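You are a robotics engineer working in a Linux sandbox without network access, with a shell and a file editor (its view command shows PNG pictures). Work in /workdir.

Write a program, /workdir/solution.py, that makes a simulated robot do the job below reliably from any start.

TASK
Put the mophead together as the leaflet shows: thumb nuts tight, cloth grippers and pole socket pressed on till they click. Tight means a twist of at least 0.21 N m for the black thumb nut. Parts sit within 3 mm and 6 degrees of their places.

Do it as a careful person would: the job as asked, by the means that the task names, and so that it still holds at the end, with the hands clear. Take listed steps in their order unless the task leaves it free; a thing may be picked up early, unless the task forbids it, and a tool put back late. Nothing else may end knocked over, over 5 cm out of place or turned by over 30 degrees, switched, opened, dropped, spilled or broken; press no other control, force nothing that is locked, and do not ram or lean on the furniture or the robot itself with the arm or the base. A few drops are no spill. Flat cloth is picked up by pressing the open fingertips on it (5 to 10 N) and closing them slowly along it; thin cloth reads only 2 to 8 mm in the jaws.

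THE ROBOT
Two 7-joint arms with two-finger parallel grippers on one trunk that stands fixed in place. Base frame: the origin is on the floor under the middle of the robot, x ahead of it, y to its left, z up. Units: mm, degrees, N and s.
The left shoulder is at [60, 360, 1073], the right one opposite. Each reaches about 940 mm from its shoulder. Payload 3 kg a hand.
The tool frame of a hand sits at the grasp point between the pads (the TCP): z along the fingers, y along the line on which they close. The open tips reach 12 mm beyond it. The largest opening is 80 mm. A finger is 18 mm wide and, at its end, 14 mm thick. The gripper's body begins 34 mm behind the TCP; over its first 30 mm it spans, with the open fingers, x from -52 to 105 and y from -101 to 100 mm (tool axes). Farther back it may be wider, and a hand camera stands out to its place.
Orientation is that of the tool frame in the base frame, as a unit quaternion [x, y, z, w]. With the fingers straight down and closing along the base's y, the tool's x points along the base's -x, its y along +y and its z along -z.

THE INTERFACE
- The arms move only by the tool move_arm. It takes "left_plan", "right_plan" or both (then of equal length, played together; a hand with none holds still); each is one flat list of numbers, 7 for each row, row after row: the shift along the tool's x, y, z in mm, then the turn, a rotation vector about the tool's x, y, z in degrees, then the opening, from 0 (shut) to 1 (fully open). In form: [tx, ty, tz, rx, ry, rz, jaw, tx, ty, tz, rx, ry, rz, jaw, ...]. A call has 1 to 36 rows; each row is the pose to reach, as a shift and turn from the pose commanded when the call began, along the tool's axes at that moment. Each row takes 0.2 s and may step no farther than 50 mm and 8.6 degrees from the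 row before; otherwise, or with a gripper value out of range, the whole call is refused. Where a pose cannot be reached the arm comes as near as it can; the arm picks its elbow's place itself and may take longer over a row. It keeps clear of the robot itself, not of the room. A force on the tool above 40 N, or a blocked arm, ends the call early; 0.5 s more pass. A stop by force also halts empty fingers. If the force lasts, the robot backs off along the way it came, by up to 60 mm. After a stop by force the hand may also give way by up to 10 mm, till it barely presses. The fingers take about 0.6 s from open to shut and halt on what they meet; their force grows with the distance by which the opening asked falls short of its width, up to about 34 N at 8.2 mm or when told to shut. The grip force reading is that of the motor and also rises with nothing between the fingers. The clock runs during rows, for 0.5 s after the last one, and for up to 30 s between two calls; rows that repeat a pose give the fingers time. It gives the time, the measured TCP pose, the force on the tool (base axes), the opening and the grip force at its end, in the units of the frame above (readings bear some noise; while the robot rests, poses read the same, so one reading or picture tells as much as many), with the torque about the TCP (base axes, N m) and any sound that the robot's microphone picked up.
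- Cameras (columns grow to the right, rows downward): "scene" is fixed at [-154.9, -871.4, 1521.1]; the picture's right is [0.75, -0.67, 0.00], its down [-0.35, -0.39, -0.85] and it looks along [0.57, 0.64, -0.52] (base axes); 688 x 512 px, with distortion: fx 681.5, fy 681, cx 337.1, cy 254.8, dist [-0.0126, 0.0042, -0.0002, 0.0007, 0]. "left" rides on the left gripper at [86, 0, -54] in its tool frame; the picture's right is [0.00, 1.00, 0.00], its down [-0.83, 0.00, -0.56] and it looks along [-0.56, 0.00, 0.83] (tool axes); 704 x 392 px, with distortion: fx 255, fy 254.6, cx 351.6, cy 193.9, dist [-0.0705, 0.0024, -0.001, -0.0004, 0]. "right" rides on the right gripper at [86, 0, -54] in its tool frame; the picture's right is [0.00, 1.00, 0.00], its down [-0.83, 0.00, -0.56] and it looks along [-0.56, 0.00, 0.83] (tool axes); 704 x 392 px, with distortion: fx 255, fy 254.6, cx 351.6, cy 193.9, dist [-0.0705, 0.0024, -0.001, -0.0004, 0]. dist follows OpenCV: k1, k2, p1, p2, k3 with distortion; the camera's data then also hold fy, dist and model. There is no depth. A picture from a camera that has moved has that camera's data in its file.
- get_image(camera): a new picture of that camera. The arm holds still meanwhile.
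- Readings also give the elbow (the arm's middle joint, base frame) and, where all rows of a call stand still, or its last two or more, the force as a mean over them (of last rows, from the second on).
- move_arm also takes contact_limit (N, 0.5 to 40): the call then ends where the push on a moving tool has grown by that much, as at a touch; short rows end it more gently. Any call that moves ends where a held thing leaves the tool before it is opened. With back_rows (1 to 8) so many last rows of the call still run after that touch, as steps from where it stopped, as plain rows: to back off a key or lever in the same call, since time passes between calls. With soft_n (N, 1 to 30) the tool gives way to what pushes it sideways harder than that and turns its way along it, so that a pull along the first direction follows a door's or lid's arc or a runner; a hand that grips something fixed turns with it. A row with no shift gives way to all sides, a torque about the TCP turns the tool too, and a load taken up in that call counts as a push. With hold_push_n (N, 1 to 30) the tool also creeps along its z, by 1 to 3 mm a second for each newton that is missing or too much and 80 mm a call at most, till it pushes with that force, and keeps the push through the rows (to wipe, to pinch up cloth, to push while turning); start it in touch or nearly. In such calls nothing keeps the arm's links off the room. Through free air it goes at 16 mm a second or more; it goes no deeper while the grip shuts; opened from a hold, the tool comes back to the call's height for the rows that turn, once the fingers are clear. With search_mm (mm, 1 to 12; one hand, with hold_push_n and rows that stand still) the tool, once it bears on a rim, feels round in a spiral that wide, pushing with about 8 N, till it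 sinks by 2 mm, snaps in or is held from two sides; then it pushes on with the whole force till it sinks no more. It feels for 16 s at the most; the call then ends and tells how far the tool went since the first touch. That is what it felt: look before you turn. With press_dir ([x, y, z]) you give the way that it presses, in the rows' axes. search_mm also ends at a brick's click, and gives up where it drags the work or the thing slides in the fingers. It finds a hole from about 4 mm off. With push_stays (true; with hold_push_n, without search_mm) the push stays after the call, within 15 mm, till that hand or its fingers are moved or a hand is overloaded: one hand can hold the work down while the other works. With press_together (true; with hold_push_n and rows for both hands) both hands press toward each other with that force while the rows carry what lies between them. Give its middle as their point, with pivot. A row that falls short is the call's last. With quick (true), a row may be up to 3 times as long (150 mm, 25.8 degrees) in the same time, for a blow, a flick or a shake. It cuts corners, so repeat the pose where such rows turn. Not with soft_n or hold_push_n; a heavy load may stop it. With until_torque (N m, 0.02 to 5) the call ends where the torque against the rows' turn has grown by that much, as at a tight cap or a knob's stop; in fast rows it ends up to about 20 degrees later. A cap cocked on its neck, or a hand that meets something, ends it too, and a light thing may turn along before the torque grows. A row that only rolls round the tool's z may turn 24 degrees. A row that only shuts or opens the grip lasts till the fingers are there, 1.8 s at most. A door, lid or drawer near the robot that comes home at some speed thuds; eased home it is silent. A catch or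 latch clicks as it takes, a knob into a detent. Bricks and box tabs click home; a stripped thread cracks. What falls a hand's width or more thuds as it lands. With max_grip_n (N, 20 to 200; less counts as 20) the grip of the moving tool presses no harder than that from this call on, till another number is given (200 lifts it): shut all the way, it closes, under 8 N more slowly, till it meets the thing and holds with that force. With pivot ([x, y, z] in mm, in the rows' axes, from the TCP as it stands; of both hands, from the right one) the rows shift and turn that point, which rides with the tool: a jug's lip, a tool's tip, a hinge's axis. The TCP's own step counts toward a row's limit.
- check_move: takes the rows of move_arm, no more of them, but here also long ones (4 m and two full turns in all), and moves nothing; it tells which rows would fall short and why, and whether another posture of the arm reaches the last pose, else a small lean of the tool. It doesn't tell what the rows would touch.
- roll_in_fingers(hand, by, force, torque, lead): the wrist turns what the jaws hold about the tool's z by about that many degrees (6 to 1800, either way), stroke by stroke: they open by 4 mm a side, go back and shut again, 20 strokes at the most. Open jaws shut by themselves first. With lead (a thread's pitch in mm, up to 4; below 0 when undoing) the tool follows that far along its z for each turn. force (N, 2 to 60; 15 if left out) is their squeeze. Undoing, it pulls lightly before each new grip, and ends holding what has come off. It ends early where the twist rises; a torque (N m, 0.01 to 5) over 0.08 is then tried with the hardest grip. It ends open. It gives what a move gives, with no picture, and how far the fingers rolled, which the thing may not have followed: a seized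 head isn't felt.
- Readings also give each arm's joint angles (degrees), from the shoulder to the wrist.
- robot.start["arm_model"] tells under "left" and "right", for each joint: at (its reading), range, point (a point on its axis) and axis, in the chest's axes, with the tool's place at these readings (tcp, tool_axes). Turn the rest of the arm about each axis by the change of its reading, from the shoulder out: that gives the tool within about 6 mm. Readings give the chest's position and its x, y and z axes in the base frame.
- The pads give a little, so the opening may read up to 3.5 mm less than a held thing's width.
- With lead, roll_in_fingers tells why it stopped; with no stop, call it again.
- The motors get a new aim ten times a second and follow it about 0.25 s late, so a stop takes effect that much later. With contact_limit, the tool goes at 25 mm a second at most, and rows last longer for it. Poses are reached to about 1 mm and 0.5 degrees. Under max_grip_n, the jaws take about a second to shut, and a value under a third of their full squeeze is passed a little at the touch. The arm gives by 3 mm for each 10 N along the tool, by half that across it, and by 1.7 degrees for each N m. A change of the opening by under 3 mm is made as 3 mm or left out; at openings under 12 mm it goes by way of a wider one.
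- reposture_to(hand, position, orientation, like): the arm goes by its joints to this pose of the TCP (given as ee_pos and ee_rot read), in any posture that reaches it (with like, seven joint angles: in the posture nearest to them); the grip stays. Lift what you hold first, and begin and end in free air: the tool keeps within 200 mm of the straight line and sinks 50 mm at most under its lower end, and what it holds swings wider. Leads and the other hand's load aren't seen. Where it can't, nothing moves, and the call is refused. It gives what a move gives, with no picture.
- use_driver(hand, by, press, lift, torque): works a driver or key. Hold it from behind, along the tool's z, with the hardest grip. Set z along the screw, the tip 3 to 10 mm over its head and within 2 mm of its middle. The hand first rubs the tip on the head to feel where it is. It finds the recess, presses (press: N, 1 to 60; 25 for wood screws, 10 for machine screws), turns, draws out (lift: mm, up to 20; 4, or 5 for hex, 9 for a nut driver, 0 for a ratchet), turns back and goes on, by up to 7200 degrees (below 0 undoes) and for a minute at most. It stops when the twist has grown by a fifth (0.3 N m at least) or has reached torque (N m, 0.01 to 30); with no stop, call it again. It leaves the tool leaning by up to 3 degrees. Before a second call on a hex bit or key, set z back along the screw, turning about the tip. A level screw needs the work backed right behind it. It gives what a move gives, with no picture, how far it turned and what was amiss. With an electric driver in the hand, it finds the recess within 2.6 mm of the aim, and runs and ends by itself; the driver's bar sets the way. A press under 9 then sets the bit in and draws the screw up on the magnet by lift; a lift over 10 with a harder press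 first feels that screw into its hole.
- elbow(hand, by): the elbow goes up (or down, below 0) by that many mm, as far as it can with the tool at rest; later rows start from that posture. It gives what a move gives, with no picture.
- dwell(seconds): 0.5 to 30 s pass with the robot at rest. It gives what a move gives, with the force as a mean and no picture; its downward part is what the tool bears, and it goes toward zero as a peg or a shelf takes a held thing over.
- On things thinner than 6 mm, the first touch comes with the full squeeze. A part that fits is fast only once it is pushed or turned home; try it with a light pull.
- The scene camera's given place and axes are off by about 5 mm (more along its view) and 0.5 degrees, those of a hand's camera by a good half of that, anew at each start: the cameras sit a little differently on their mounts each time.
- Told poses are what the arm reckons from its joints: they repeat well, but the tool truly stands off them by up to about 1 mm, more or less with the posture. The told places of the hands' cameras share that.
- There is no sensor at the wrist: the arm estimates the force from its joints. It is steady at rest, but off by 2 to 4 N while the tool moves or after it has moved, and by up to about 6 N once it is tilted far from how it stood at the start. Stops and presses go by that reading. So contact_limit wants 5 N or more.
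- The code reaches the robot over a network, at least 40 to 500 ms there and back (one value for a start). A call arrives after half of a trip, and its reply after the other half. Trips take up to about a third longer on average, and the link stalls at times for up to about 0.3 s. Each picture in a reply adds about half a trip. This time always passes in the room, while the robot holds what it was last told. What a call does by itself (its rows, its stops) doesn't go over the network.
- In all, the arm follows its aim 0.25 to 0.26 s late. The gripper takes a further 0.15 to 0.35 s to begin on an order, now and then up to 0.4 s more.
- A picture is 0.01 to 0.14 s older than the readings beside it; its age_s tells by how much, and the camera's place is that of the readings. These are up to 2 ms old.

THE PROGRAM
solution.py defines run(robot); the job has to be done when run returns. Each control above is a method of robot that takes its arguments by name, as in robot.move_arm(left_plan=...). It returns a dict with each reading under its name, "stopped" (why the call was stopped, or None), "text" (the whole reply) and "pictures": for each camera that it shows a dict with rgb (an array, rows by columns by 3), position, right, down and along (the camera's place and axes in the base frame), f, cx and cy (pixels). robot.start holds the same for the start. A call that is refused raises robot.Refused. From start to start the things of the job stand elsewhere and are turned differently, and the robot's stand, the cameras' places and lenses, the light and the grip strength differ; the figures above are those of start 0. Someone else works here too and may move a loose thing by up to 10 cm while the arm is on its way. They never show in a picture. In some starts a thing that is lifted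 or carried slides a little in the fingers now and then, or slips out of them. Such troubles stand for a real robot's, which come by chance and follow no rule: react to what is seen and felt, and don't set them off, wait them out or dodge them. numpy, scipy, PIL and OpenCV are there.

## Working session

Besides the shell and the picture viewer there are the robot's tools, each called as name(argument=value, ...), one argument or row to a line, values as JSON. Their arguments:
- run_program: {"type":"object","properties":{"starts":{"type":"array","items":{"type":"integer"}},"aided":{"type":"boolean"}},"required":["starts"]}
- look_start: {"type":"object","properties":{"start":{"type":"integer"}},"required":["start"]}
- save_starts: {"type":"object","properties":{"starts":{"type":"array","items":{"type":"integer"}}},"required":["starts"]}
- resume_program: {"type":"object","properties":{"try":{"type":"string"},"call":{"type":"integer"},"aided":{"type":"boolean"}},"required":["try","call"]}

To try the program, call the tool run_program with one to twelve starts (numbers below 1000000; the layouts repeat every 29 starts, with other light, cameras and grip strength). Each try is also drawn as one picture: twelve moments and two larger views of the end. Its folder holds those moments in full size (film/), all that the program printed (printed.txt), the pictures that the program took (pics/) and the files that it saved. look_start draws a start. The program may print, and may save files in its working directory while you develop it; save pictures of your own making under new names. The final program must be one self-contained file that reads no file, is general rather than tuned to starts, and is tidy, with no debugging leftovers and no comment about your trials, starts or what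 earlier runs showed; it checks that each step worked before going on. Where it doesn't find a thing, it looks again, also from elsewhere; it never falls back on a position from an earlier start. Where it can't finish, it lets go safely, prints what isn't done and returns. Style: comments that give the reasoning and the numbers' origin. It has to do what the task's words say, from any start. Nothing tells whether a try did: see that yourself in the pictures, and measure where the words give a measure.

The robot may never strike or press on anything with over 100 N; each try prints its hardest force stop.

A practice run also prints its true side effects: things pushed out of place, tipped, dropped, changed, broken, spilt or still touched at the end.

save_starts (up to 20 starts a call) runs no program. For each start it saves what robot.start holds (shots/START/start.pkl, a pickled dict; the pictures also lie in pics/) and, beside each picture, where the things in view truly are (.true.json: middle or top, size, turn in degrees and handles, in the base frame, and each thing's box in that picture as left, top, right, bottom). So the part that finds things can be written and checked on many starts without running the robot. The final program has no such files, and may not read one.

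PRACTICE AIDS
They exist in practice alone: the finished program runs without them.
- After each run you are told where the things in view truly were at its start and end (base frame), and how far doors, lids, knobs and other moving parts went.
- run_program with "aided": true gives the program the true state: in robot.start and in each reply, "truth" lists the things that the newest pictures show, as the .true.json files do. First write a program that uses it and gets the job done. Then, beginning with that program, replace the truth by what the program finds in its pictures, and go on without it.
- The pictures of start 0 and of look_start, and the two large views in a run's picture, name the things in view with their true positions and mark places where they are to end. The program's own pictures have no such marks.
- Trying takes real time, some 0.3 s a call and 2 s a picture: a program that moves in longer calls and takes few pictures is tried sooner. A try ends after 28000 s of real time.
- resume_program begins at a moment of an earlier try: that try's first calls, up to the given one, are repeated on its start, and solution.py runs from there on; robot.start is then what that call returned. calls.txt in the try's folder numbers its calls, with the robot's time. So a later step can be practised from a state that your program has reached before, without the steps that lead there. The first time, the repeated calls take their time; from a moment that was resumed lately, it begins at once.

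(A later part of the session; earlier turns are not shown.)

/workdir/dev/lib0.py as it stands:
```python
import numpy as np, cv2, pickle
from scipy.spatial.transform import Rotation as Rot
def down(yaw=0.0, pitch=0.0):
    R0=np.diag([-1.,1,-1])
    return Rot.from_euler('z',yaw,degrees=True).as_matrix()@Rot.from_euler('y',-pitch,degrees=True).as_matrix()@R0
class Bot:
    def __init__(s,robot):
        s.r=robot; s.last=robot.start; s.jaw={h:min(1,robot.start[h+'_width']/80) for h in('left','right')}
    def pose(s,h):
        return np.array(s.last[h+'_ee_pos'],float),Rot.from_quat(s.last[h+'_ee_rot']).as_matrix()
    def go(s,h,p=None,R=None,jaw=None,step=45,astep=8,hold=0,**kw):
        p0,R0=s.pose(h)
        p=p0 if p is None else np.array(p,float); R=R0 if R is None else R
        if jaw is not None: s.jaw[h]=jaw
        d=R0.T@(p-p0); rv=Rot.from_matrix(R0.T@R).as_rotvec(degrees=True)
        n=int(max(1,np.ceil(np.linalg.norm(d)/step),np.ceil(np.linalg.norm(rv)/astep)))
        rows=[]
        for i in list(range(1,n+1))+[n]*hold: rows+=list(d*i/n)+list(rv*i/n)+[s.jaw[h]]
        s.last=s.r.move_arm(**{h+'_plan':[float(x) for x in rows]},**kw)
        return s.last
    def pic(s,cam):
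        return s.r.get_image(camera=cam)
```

View /workdir/pics/a.png

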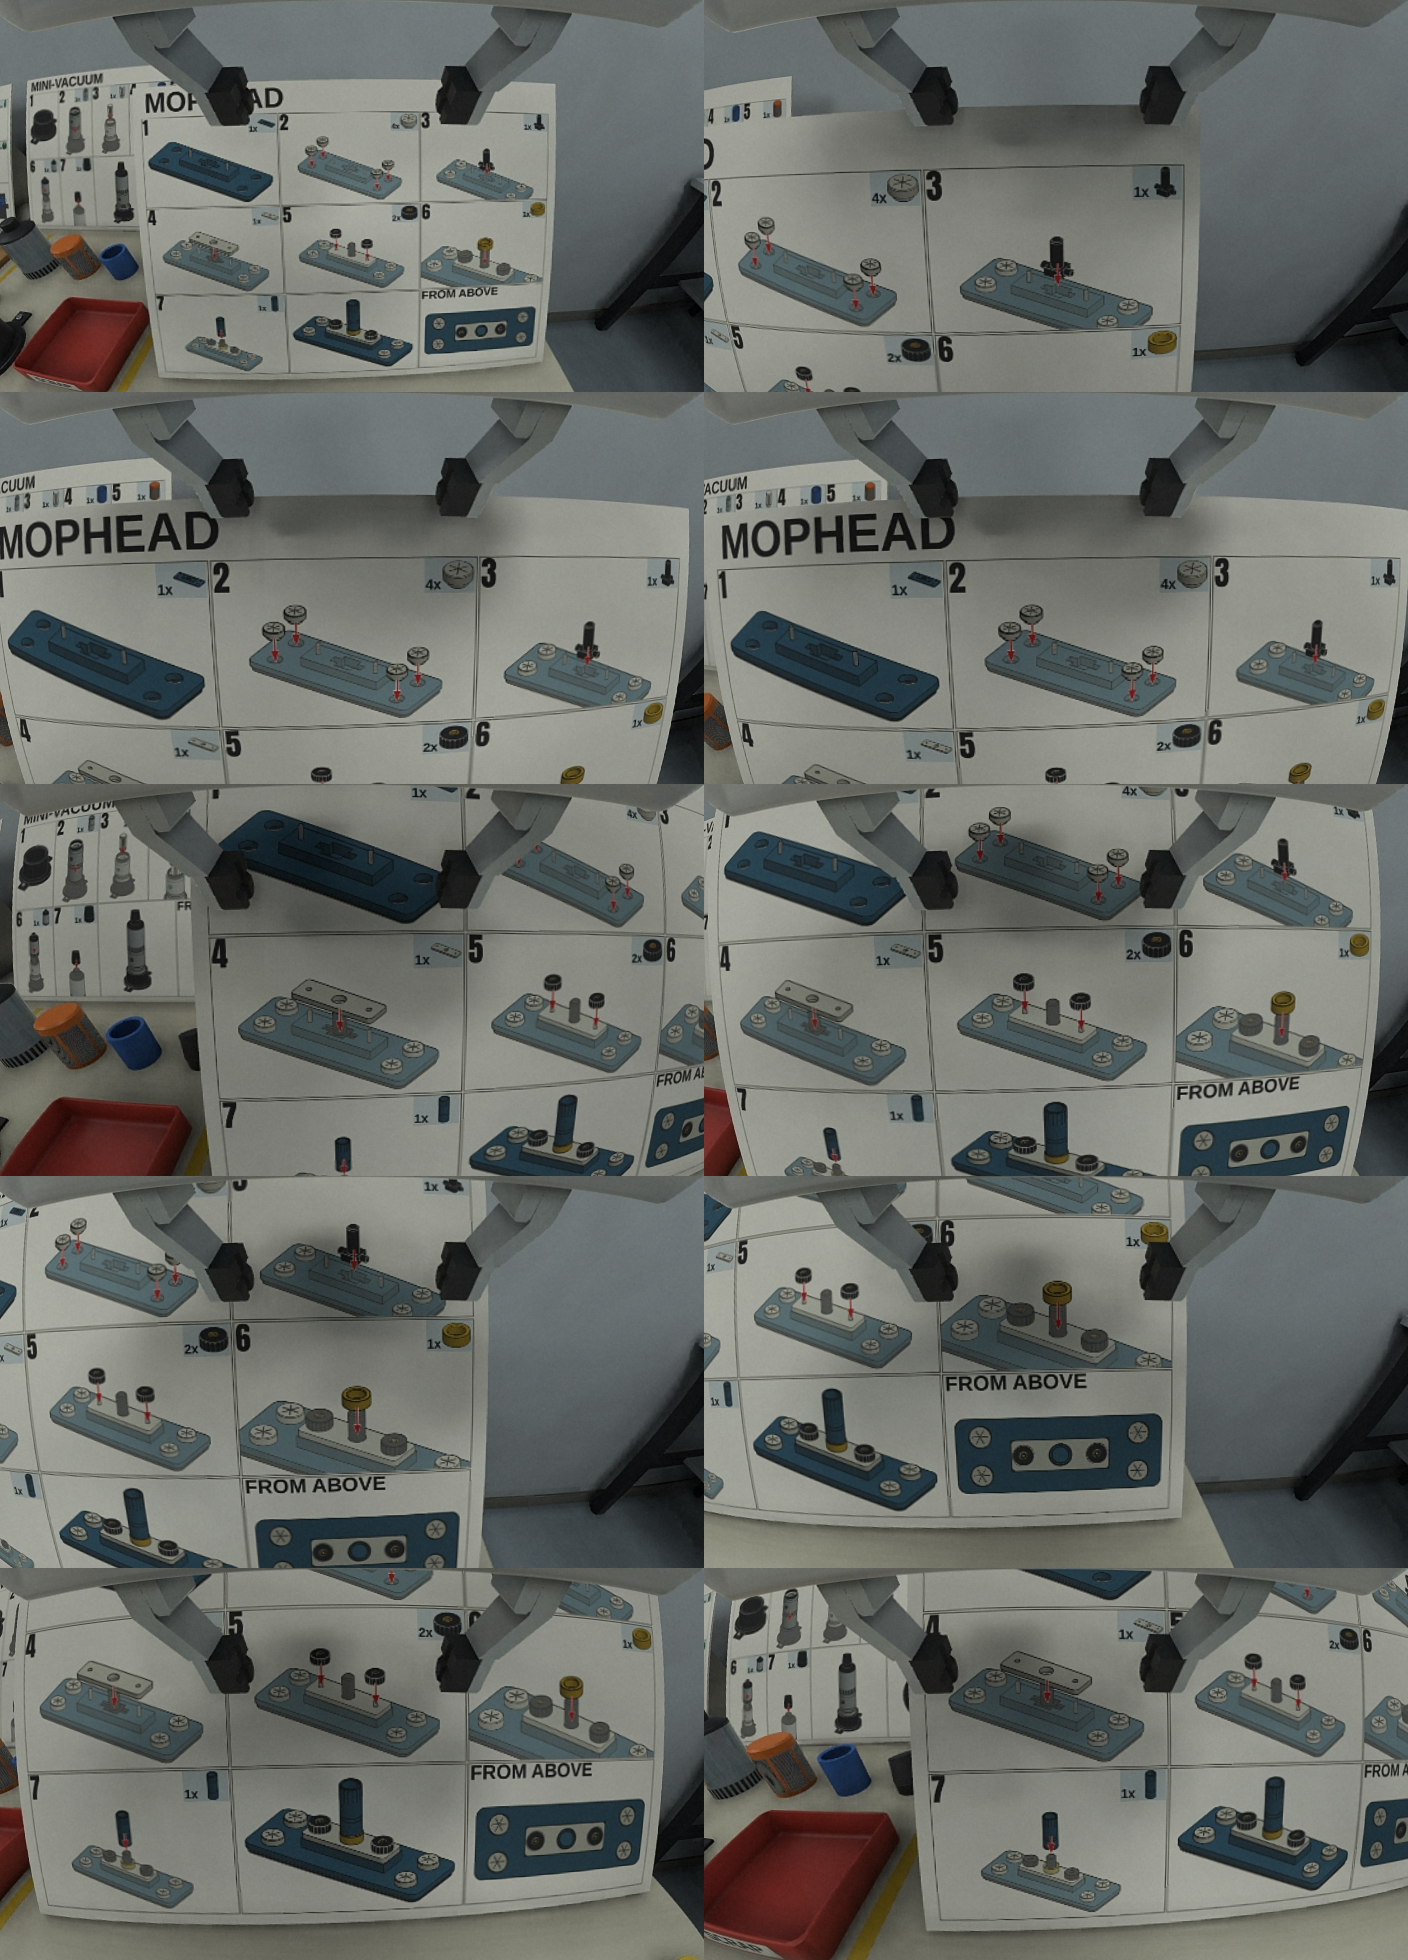

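View /workdir/runs/003_start0/film.png

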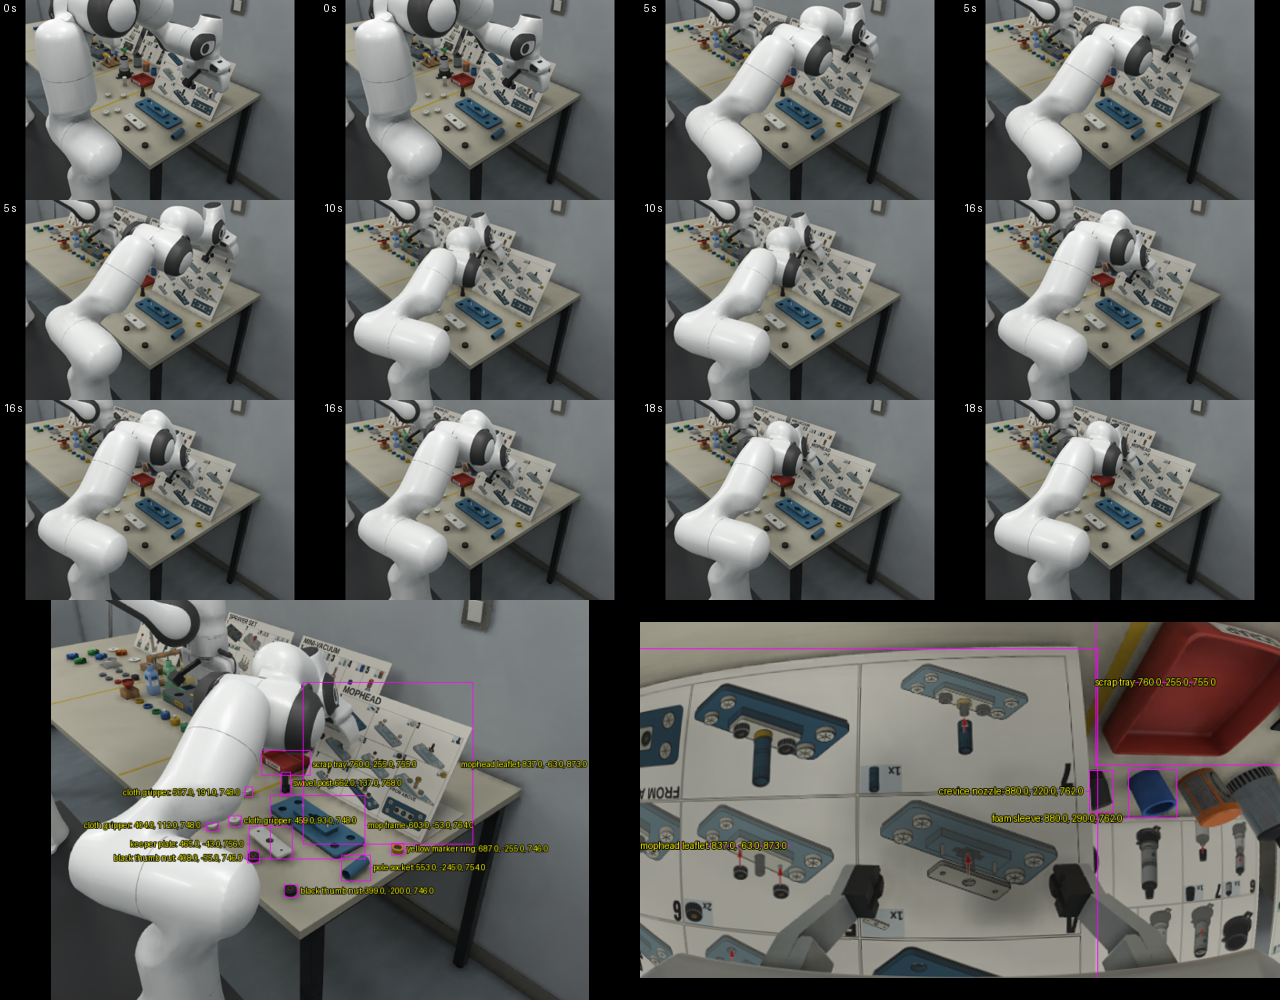

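```bash
cd /workdir; python3 -c "
import cv2,glob,numpy as np
f=sorted(glob.glob('runs/003_start0/pics/*right.png'))
ims=[cv2.imread(x)[::-1,::-1] for x in f][-10:]
def c(i,x,y,w=260,h=150): return cv2.convertScaleAbs(cv2.resize(ims[i][y:y+h,x:x+w],None,fx=3,fy=3,interpolation=cv2.INTER_CUBIC),alpha=1.7)
cv2.imwrite('pics/a.png',np.vstack([np.hstack([c(1,230,170),c(2,220,180)]),np.hstack([c(8,0,200),c(8,230,195)]),np.hstack([c(7,240,60),c(7,230,200)])]))
"
cat dev/lib0.py > solution.py; cat >> solution.py <<'EOF'
def run(robot):
    b=Bot(robot)
    T={t['name']:t for t in robot.start['truth']}
    def look(h,c,d,yaw=0,pitch=-20,off=0):
        R=down(yaw,pitch)
        al=R@np.array([-0.56,0,0.83]); dn=R@np.array([-.83,0,-.56])
        cam=np.array(c)-al*d+dn*off
        p=cam-R@np.array([86,0,-54.])
        r=b.go(h,p,R)
        print(p,r[h+'_ee_pos'],r['stopped'])
        b.pic(h)
    F=np.array(T['mop frame']['centre'])
    look('right',F,230,0,-34)
    look('right',F,150,0,-34)
    look('right',F,150,0,0,30)
    look('right',F+[0,-100,0],150,0,-34)
    look('right',T['keeper plate']['centre'],140,0,-34)
    S=np.array(T['pole socket']['centre'])
    look('right',S,140,0,-34)
    look('right',S,150,0,10,20)
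    b.go('right',[550,-250,950],down(-60,0))
    look('right',S,150,-120,10,20)
    look('right',S,150,-170,10,20)
    b.go('right',[550,-250,950],down(-60,0))
    look('right',T['yellow marker ring']['centre'],140,0,-34)
    look('right',T['yellow marker ring']['centre'],140,0,0,10)
    b.go('right',[550,-250,950],down(0,0))
    look('right',[399,-200,746],140,0,-34)
    b.go('right',[500,-350,1000],down(0,0))
    P=np.array(T['swivel post']['centre'])
    look('left',P,150,0,-34)
    look('left',P,160,0,0,20)
    look('left',P,160,-41,10,20)
    look('left',[567,191,748],140,0,10,10)
    look('left',[567,191,748],140,0,-34)
EOF
```

```text
(no output)
```

View /workdir/pics/a.png

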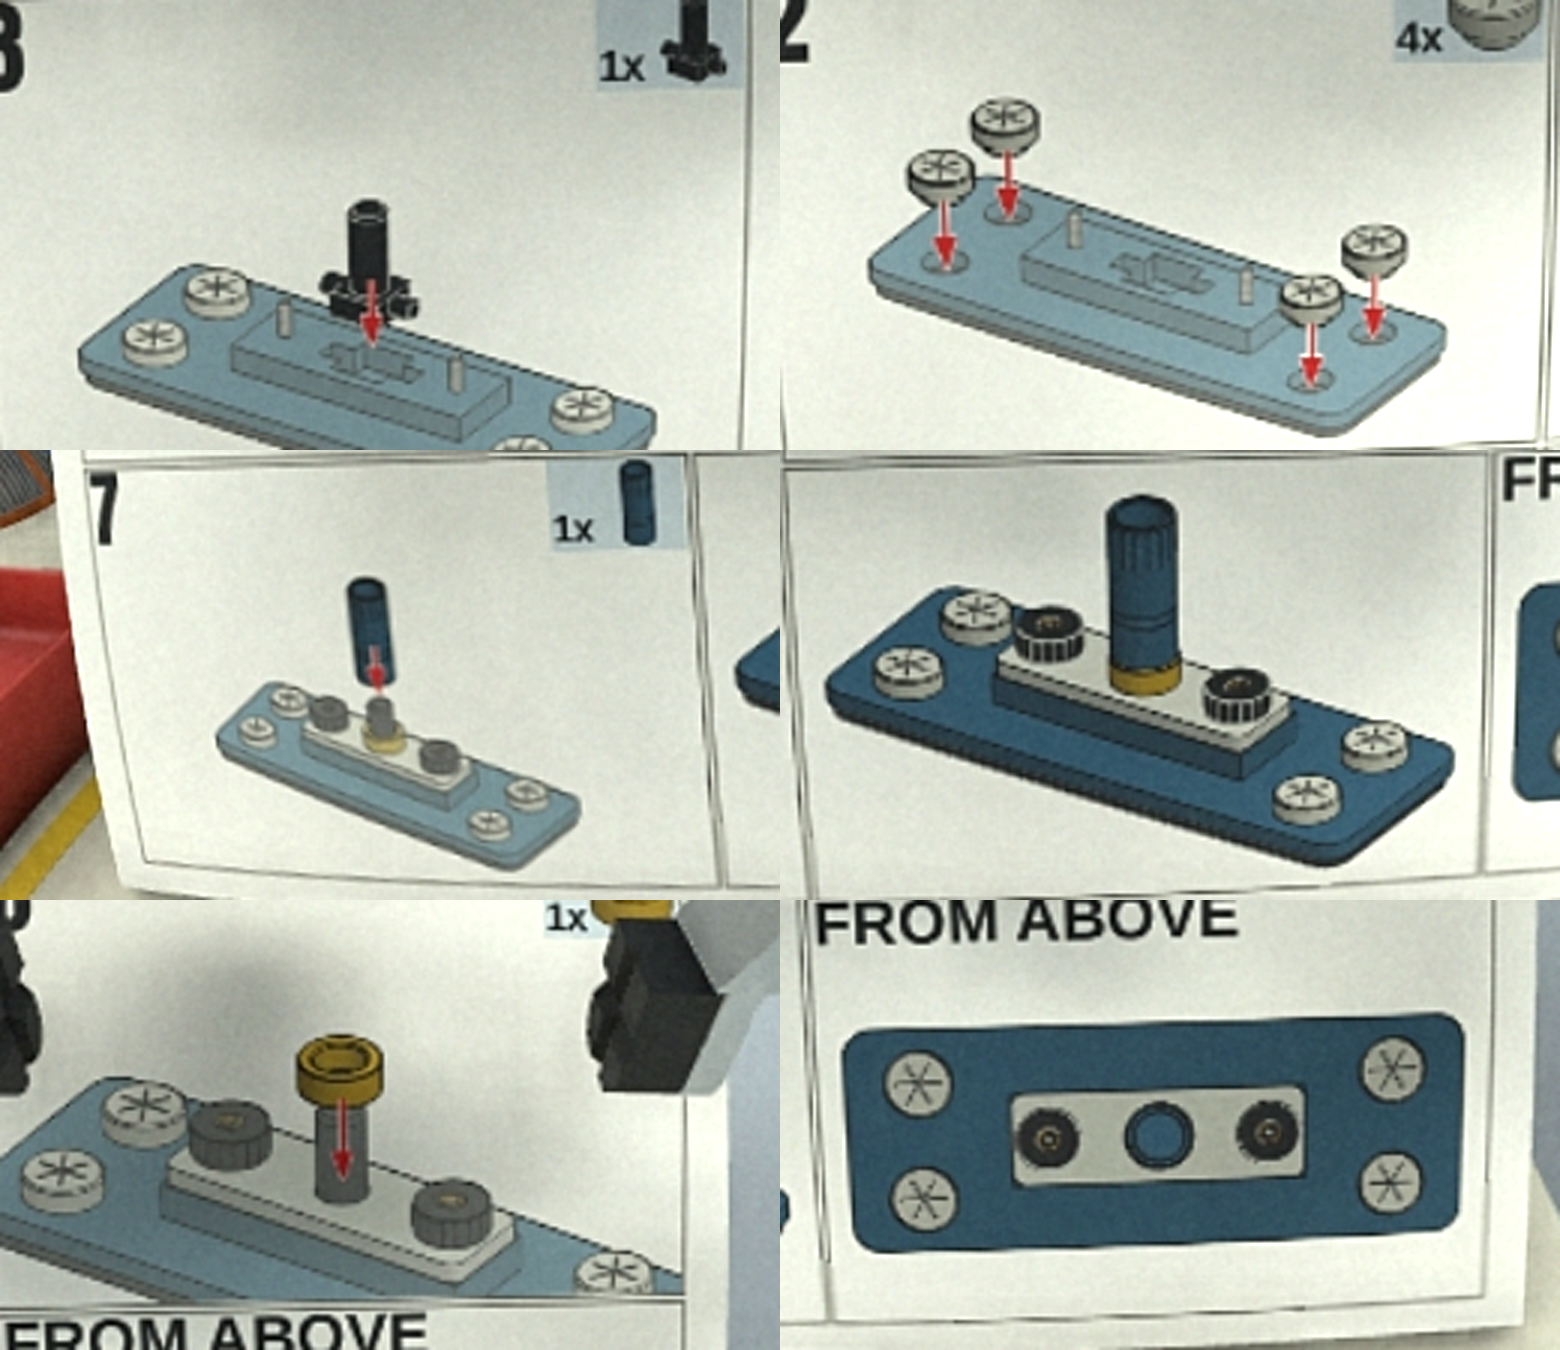

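run_program(
  starts=[0],
  aided=true,
)

```text
start 0: the program ran to its end; ended at 45 s after 38 calls; force stops 0; side effects: none; picture: runs/004_start0/film.png
truly, at the start (base frame, mm): mop frame middle [603.0, -53.0, 764.0], turned -92.0 degrees; swivel post middle [662.0, 137.0, 768.0], turned -131.0 degrees; keeper plate middle [465.0, -43.0, 756.0], turned -93.0 degrees; yellow marker ring middle [687.0, -255.0, 746.0], turned -149.0 degrees; pole socket middle [553.0, -245.0, 754.0], turned -173.0 degrees; black thumb nut middle [408.0, -55.0, 746.0], turned -4.0 degrees; black thumb nut middle [399.0, -200.0, 746.0], turned 49.0 degrees; cloth gripper middle [567.0, 191.0, 748.0], turned -66.0 degrees; cloth gripper middle [459.0, 93.0, 748.0], turned -115.0 degrees; cloth gripper middle [506.0, 253.0, 748.0], turned -97.0 degrees; cloth gripper middle [404.0, 112.0, 748.0], turned -9.0 degrees; new filter middle [650.0, 290.0, 770.0], turned -90.0 degrees; wooden rest middle [465.0, -43.0, 746.0], turned -93.0 degrees; vacuum motor unit middle [730.0, 400.0, 808.0], turned -90.0 degrees; scrap tray middle [760.0, 255.0, 755.0], turned -90.0 degrees; mophead leaflet middle [837.0, -63.0, 873.0], turned -88.0 degrees
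truly, at the end (base frame, mm): mop frame middle [603.0, -53.0, 764.0], turned -92.0 degrees; swivel post middle [662.0, 137.0, 768.0], turned -131.0 degrees; keeper plate middle [465.0, -43.0, 756.0], turned -93.0 degrees; yellow marker ring middle [687.0, -255.0, 746.0], turned -149.0 degrees; pole socket middle [553.0, -245.0, 754.0], turned -173.0 degrees; black thumb nut middle [408.0, -55.0, 746.0], turned -4.0 degrees; black thumb nut middle [399.0, -200.0, 746.0], turned 49.0 degrees; cloth gripper middle [567.0, 191.0, 748.0], turned -66.0 degrees; cloth gripper middle [459.0, 93.0, 748.0], turned -115.0 degrees; cloth gripper middle [506.0, 253.0, 748.0], turned -97.0 degrees; cloth gripper middle [404.0, 112.0, 748.0], turned -9.0 degrees; new filter middle [650.0, 290.0, 770.0], turned -90.0 degrees; scrap tray middle [760.0, 255.0, 755.0], turned -90.0 degrees; vacuum motor unit middle [730.0, 400.0, 808.0], turned -90.0 degrees; wooden rest middle [465.0, -43.0, 746.0], turned -93.0 degrees; foam sleeve middle [880.0, 290.0, 762.0], turned -90.0 degrees
[644.07070038 -53.         901.42869995] [643.8, -53.2, 901.7] None
[644.08117484 -53.         821.32876306] [643.6, -52.5, 821.2] None
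[629.9 -53.  851.3] [630.1, -53.9, 851.0] None
[ 644.08117484 -153.          821.32876306] [644.7, -152.3, 822.1] None
[506.08248415 -43.         803.31627095] [505.9, -43.8, 803.1] None
[ 594.08248415 -245.          801.31627095] [593.4, -244.7, 801.5] None
[ 557.13036809 -245.          837.68864953] [557.5, -244.4, 837.6] None
[ 550.93481595 -248.57700369  837.68864953] [551.7, -248.9, 837.4] None
[ 548.93238148 -245.71723089  837.68864953] [549.1, -246.8, 837.6] None
[ 728.08248415 -255.          793.31627095] [717.5, -253.6, 780.5] stopped in row 9 (right hand): the arm was blocked; the commanded pose is now the measured one
[ 702.9 -255.   813.8] [702.7, -255.2, 812.9] None
[ 440.08248415 -200.          793.31627095] [438.8, -201.1, 794.0] None
[703.08117484 137.         825.32876306] [703.4, 136.9, 825.8] None
[675. 137. 858.] [675.8, 137.3, 857.8] None
[659.8673151  138.8539147  858.89012408] [659.3, 138.9, 859.5] None
[570.88509683 191.         817.53097168] [571.2, 190.9, 817.4] None
[608.08248415 191.         795.31627095] [607.7, 190.3, 795.8] None
```

```bash
cd /workdir; cat > dev/mont.py <<'EOF'
import cv2,glob,numpy as np,sys
def mont(files,out,cols=2,gain=1.5,scale=1.0,crop=None,flip=True):
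    ims=[]
    for f in files:
        im=cv2.imread(f)
        if crop: im=im[crop[1]:crop[3],crop[0]:crop[2]]
        if flip and 'scene' not in f and 'film' not in f: im=im[::-1,::-1]
        im=cv2.convertScaleAbs(np.ascontiguousarray(im),alpha=gain)
        if scale!=1: im=cv2.resize(im,None,fx=scale,fy=scale,interpolation=cv2.INTER_CUBIC)
        cv2.putText(im,f.split('/')[-1][:-4],(4,14),0,.5,(0,255,255),1)
        ims.append(im)
    H=max(i.shape[0] for i in ims);W=max(i.shape[1] for i in ims)
    ims=[cv2.copyMakeBorder(i,0,H-i.shape[0],0,W-i.shape[1],0) for i in ims]
    while len(ims)%cols: ims.append(np.zeros_like(ims[0]))
    cv2.imwrite(out,np.vstack([np.hstack(ims[i:i+cols]) for i in range(0,len(ims),cols)]))
EOF
python3 -c "
import sys;sys.path.insert(0,'dev')
from mont import *
f=[x for x in sorted(glob.glob('runs/004_start0/pics/*.png')) if '000_' not in x]
print(len(f))
mont(f[:6],'pics/a.png',scale=1.3)
mont(f[6:12],'pics/b.png',scale=1.3)
mont(f[12:],'pics/c.png',scale=1.3)
"
```

```text
17
```

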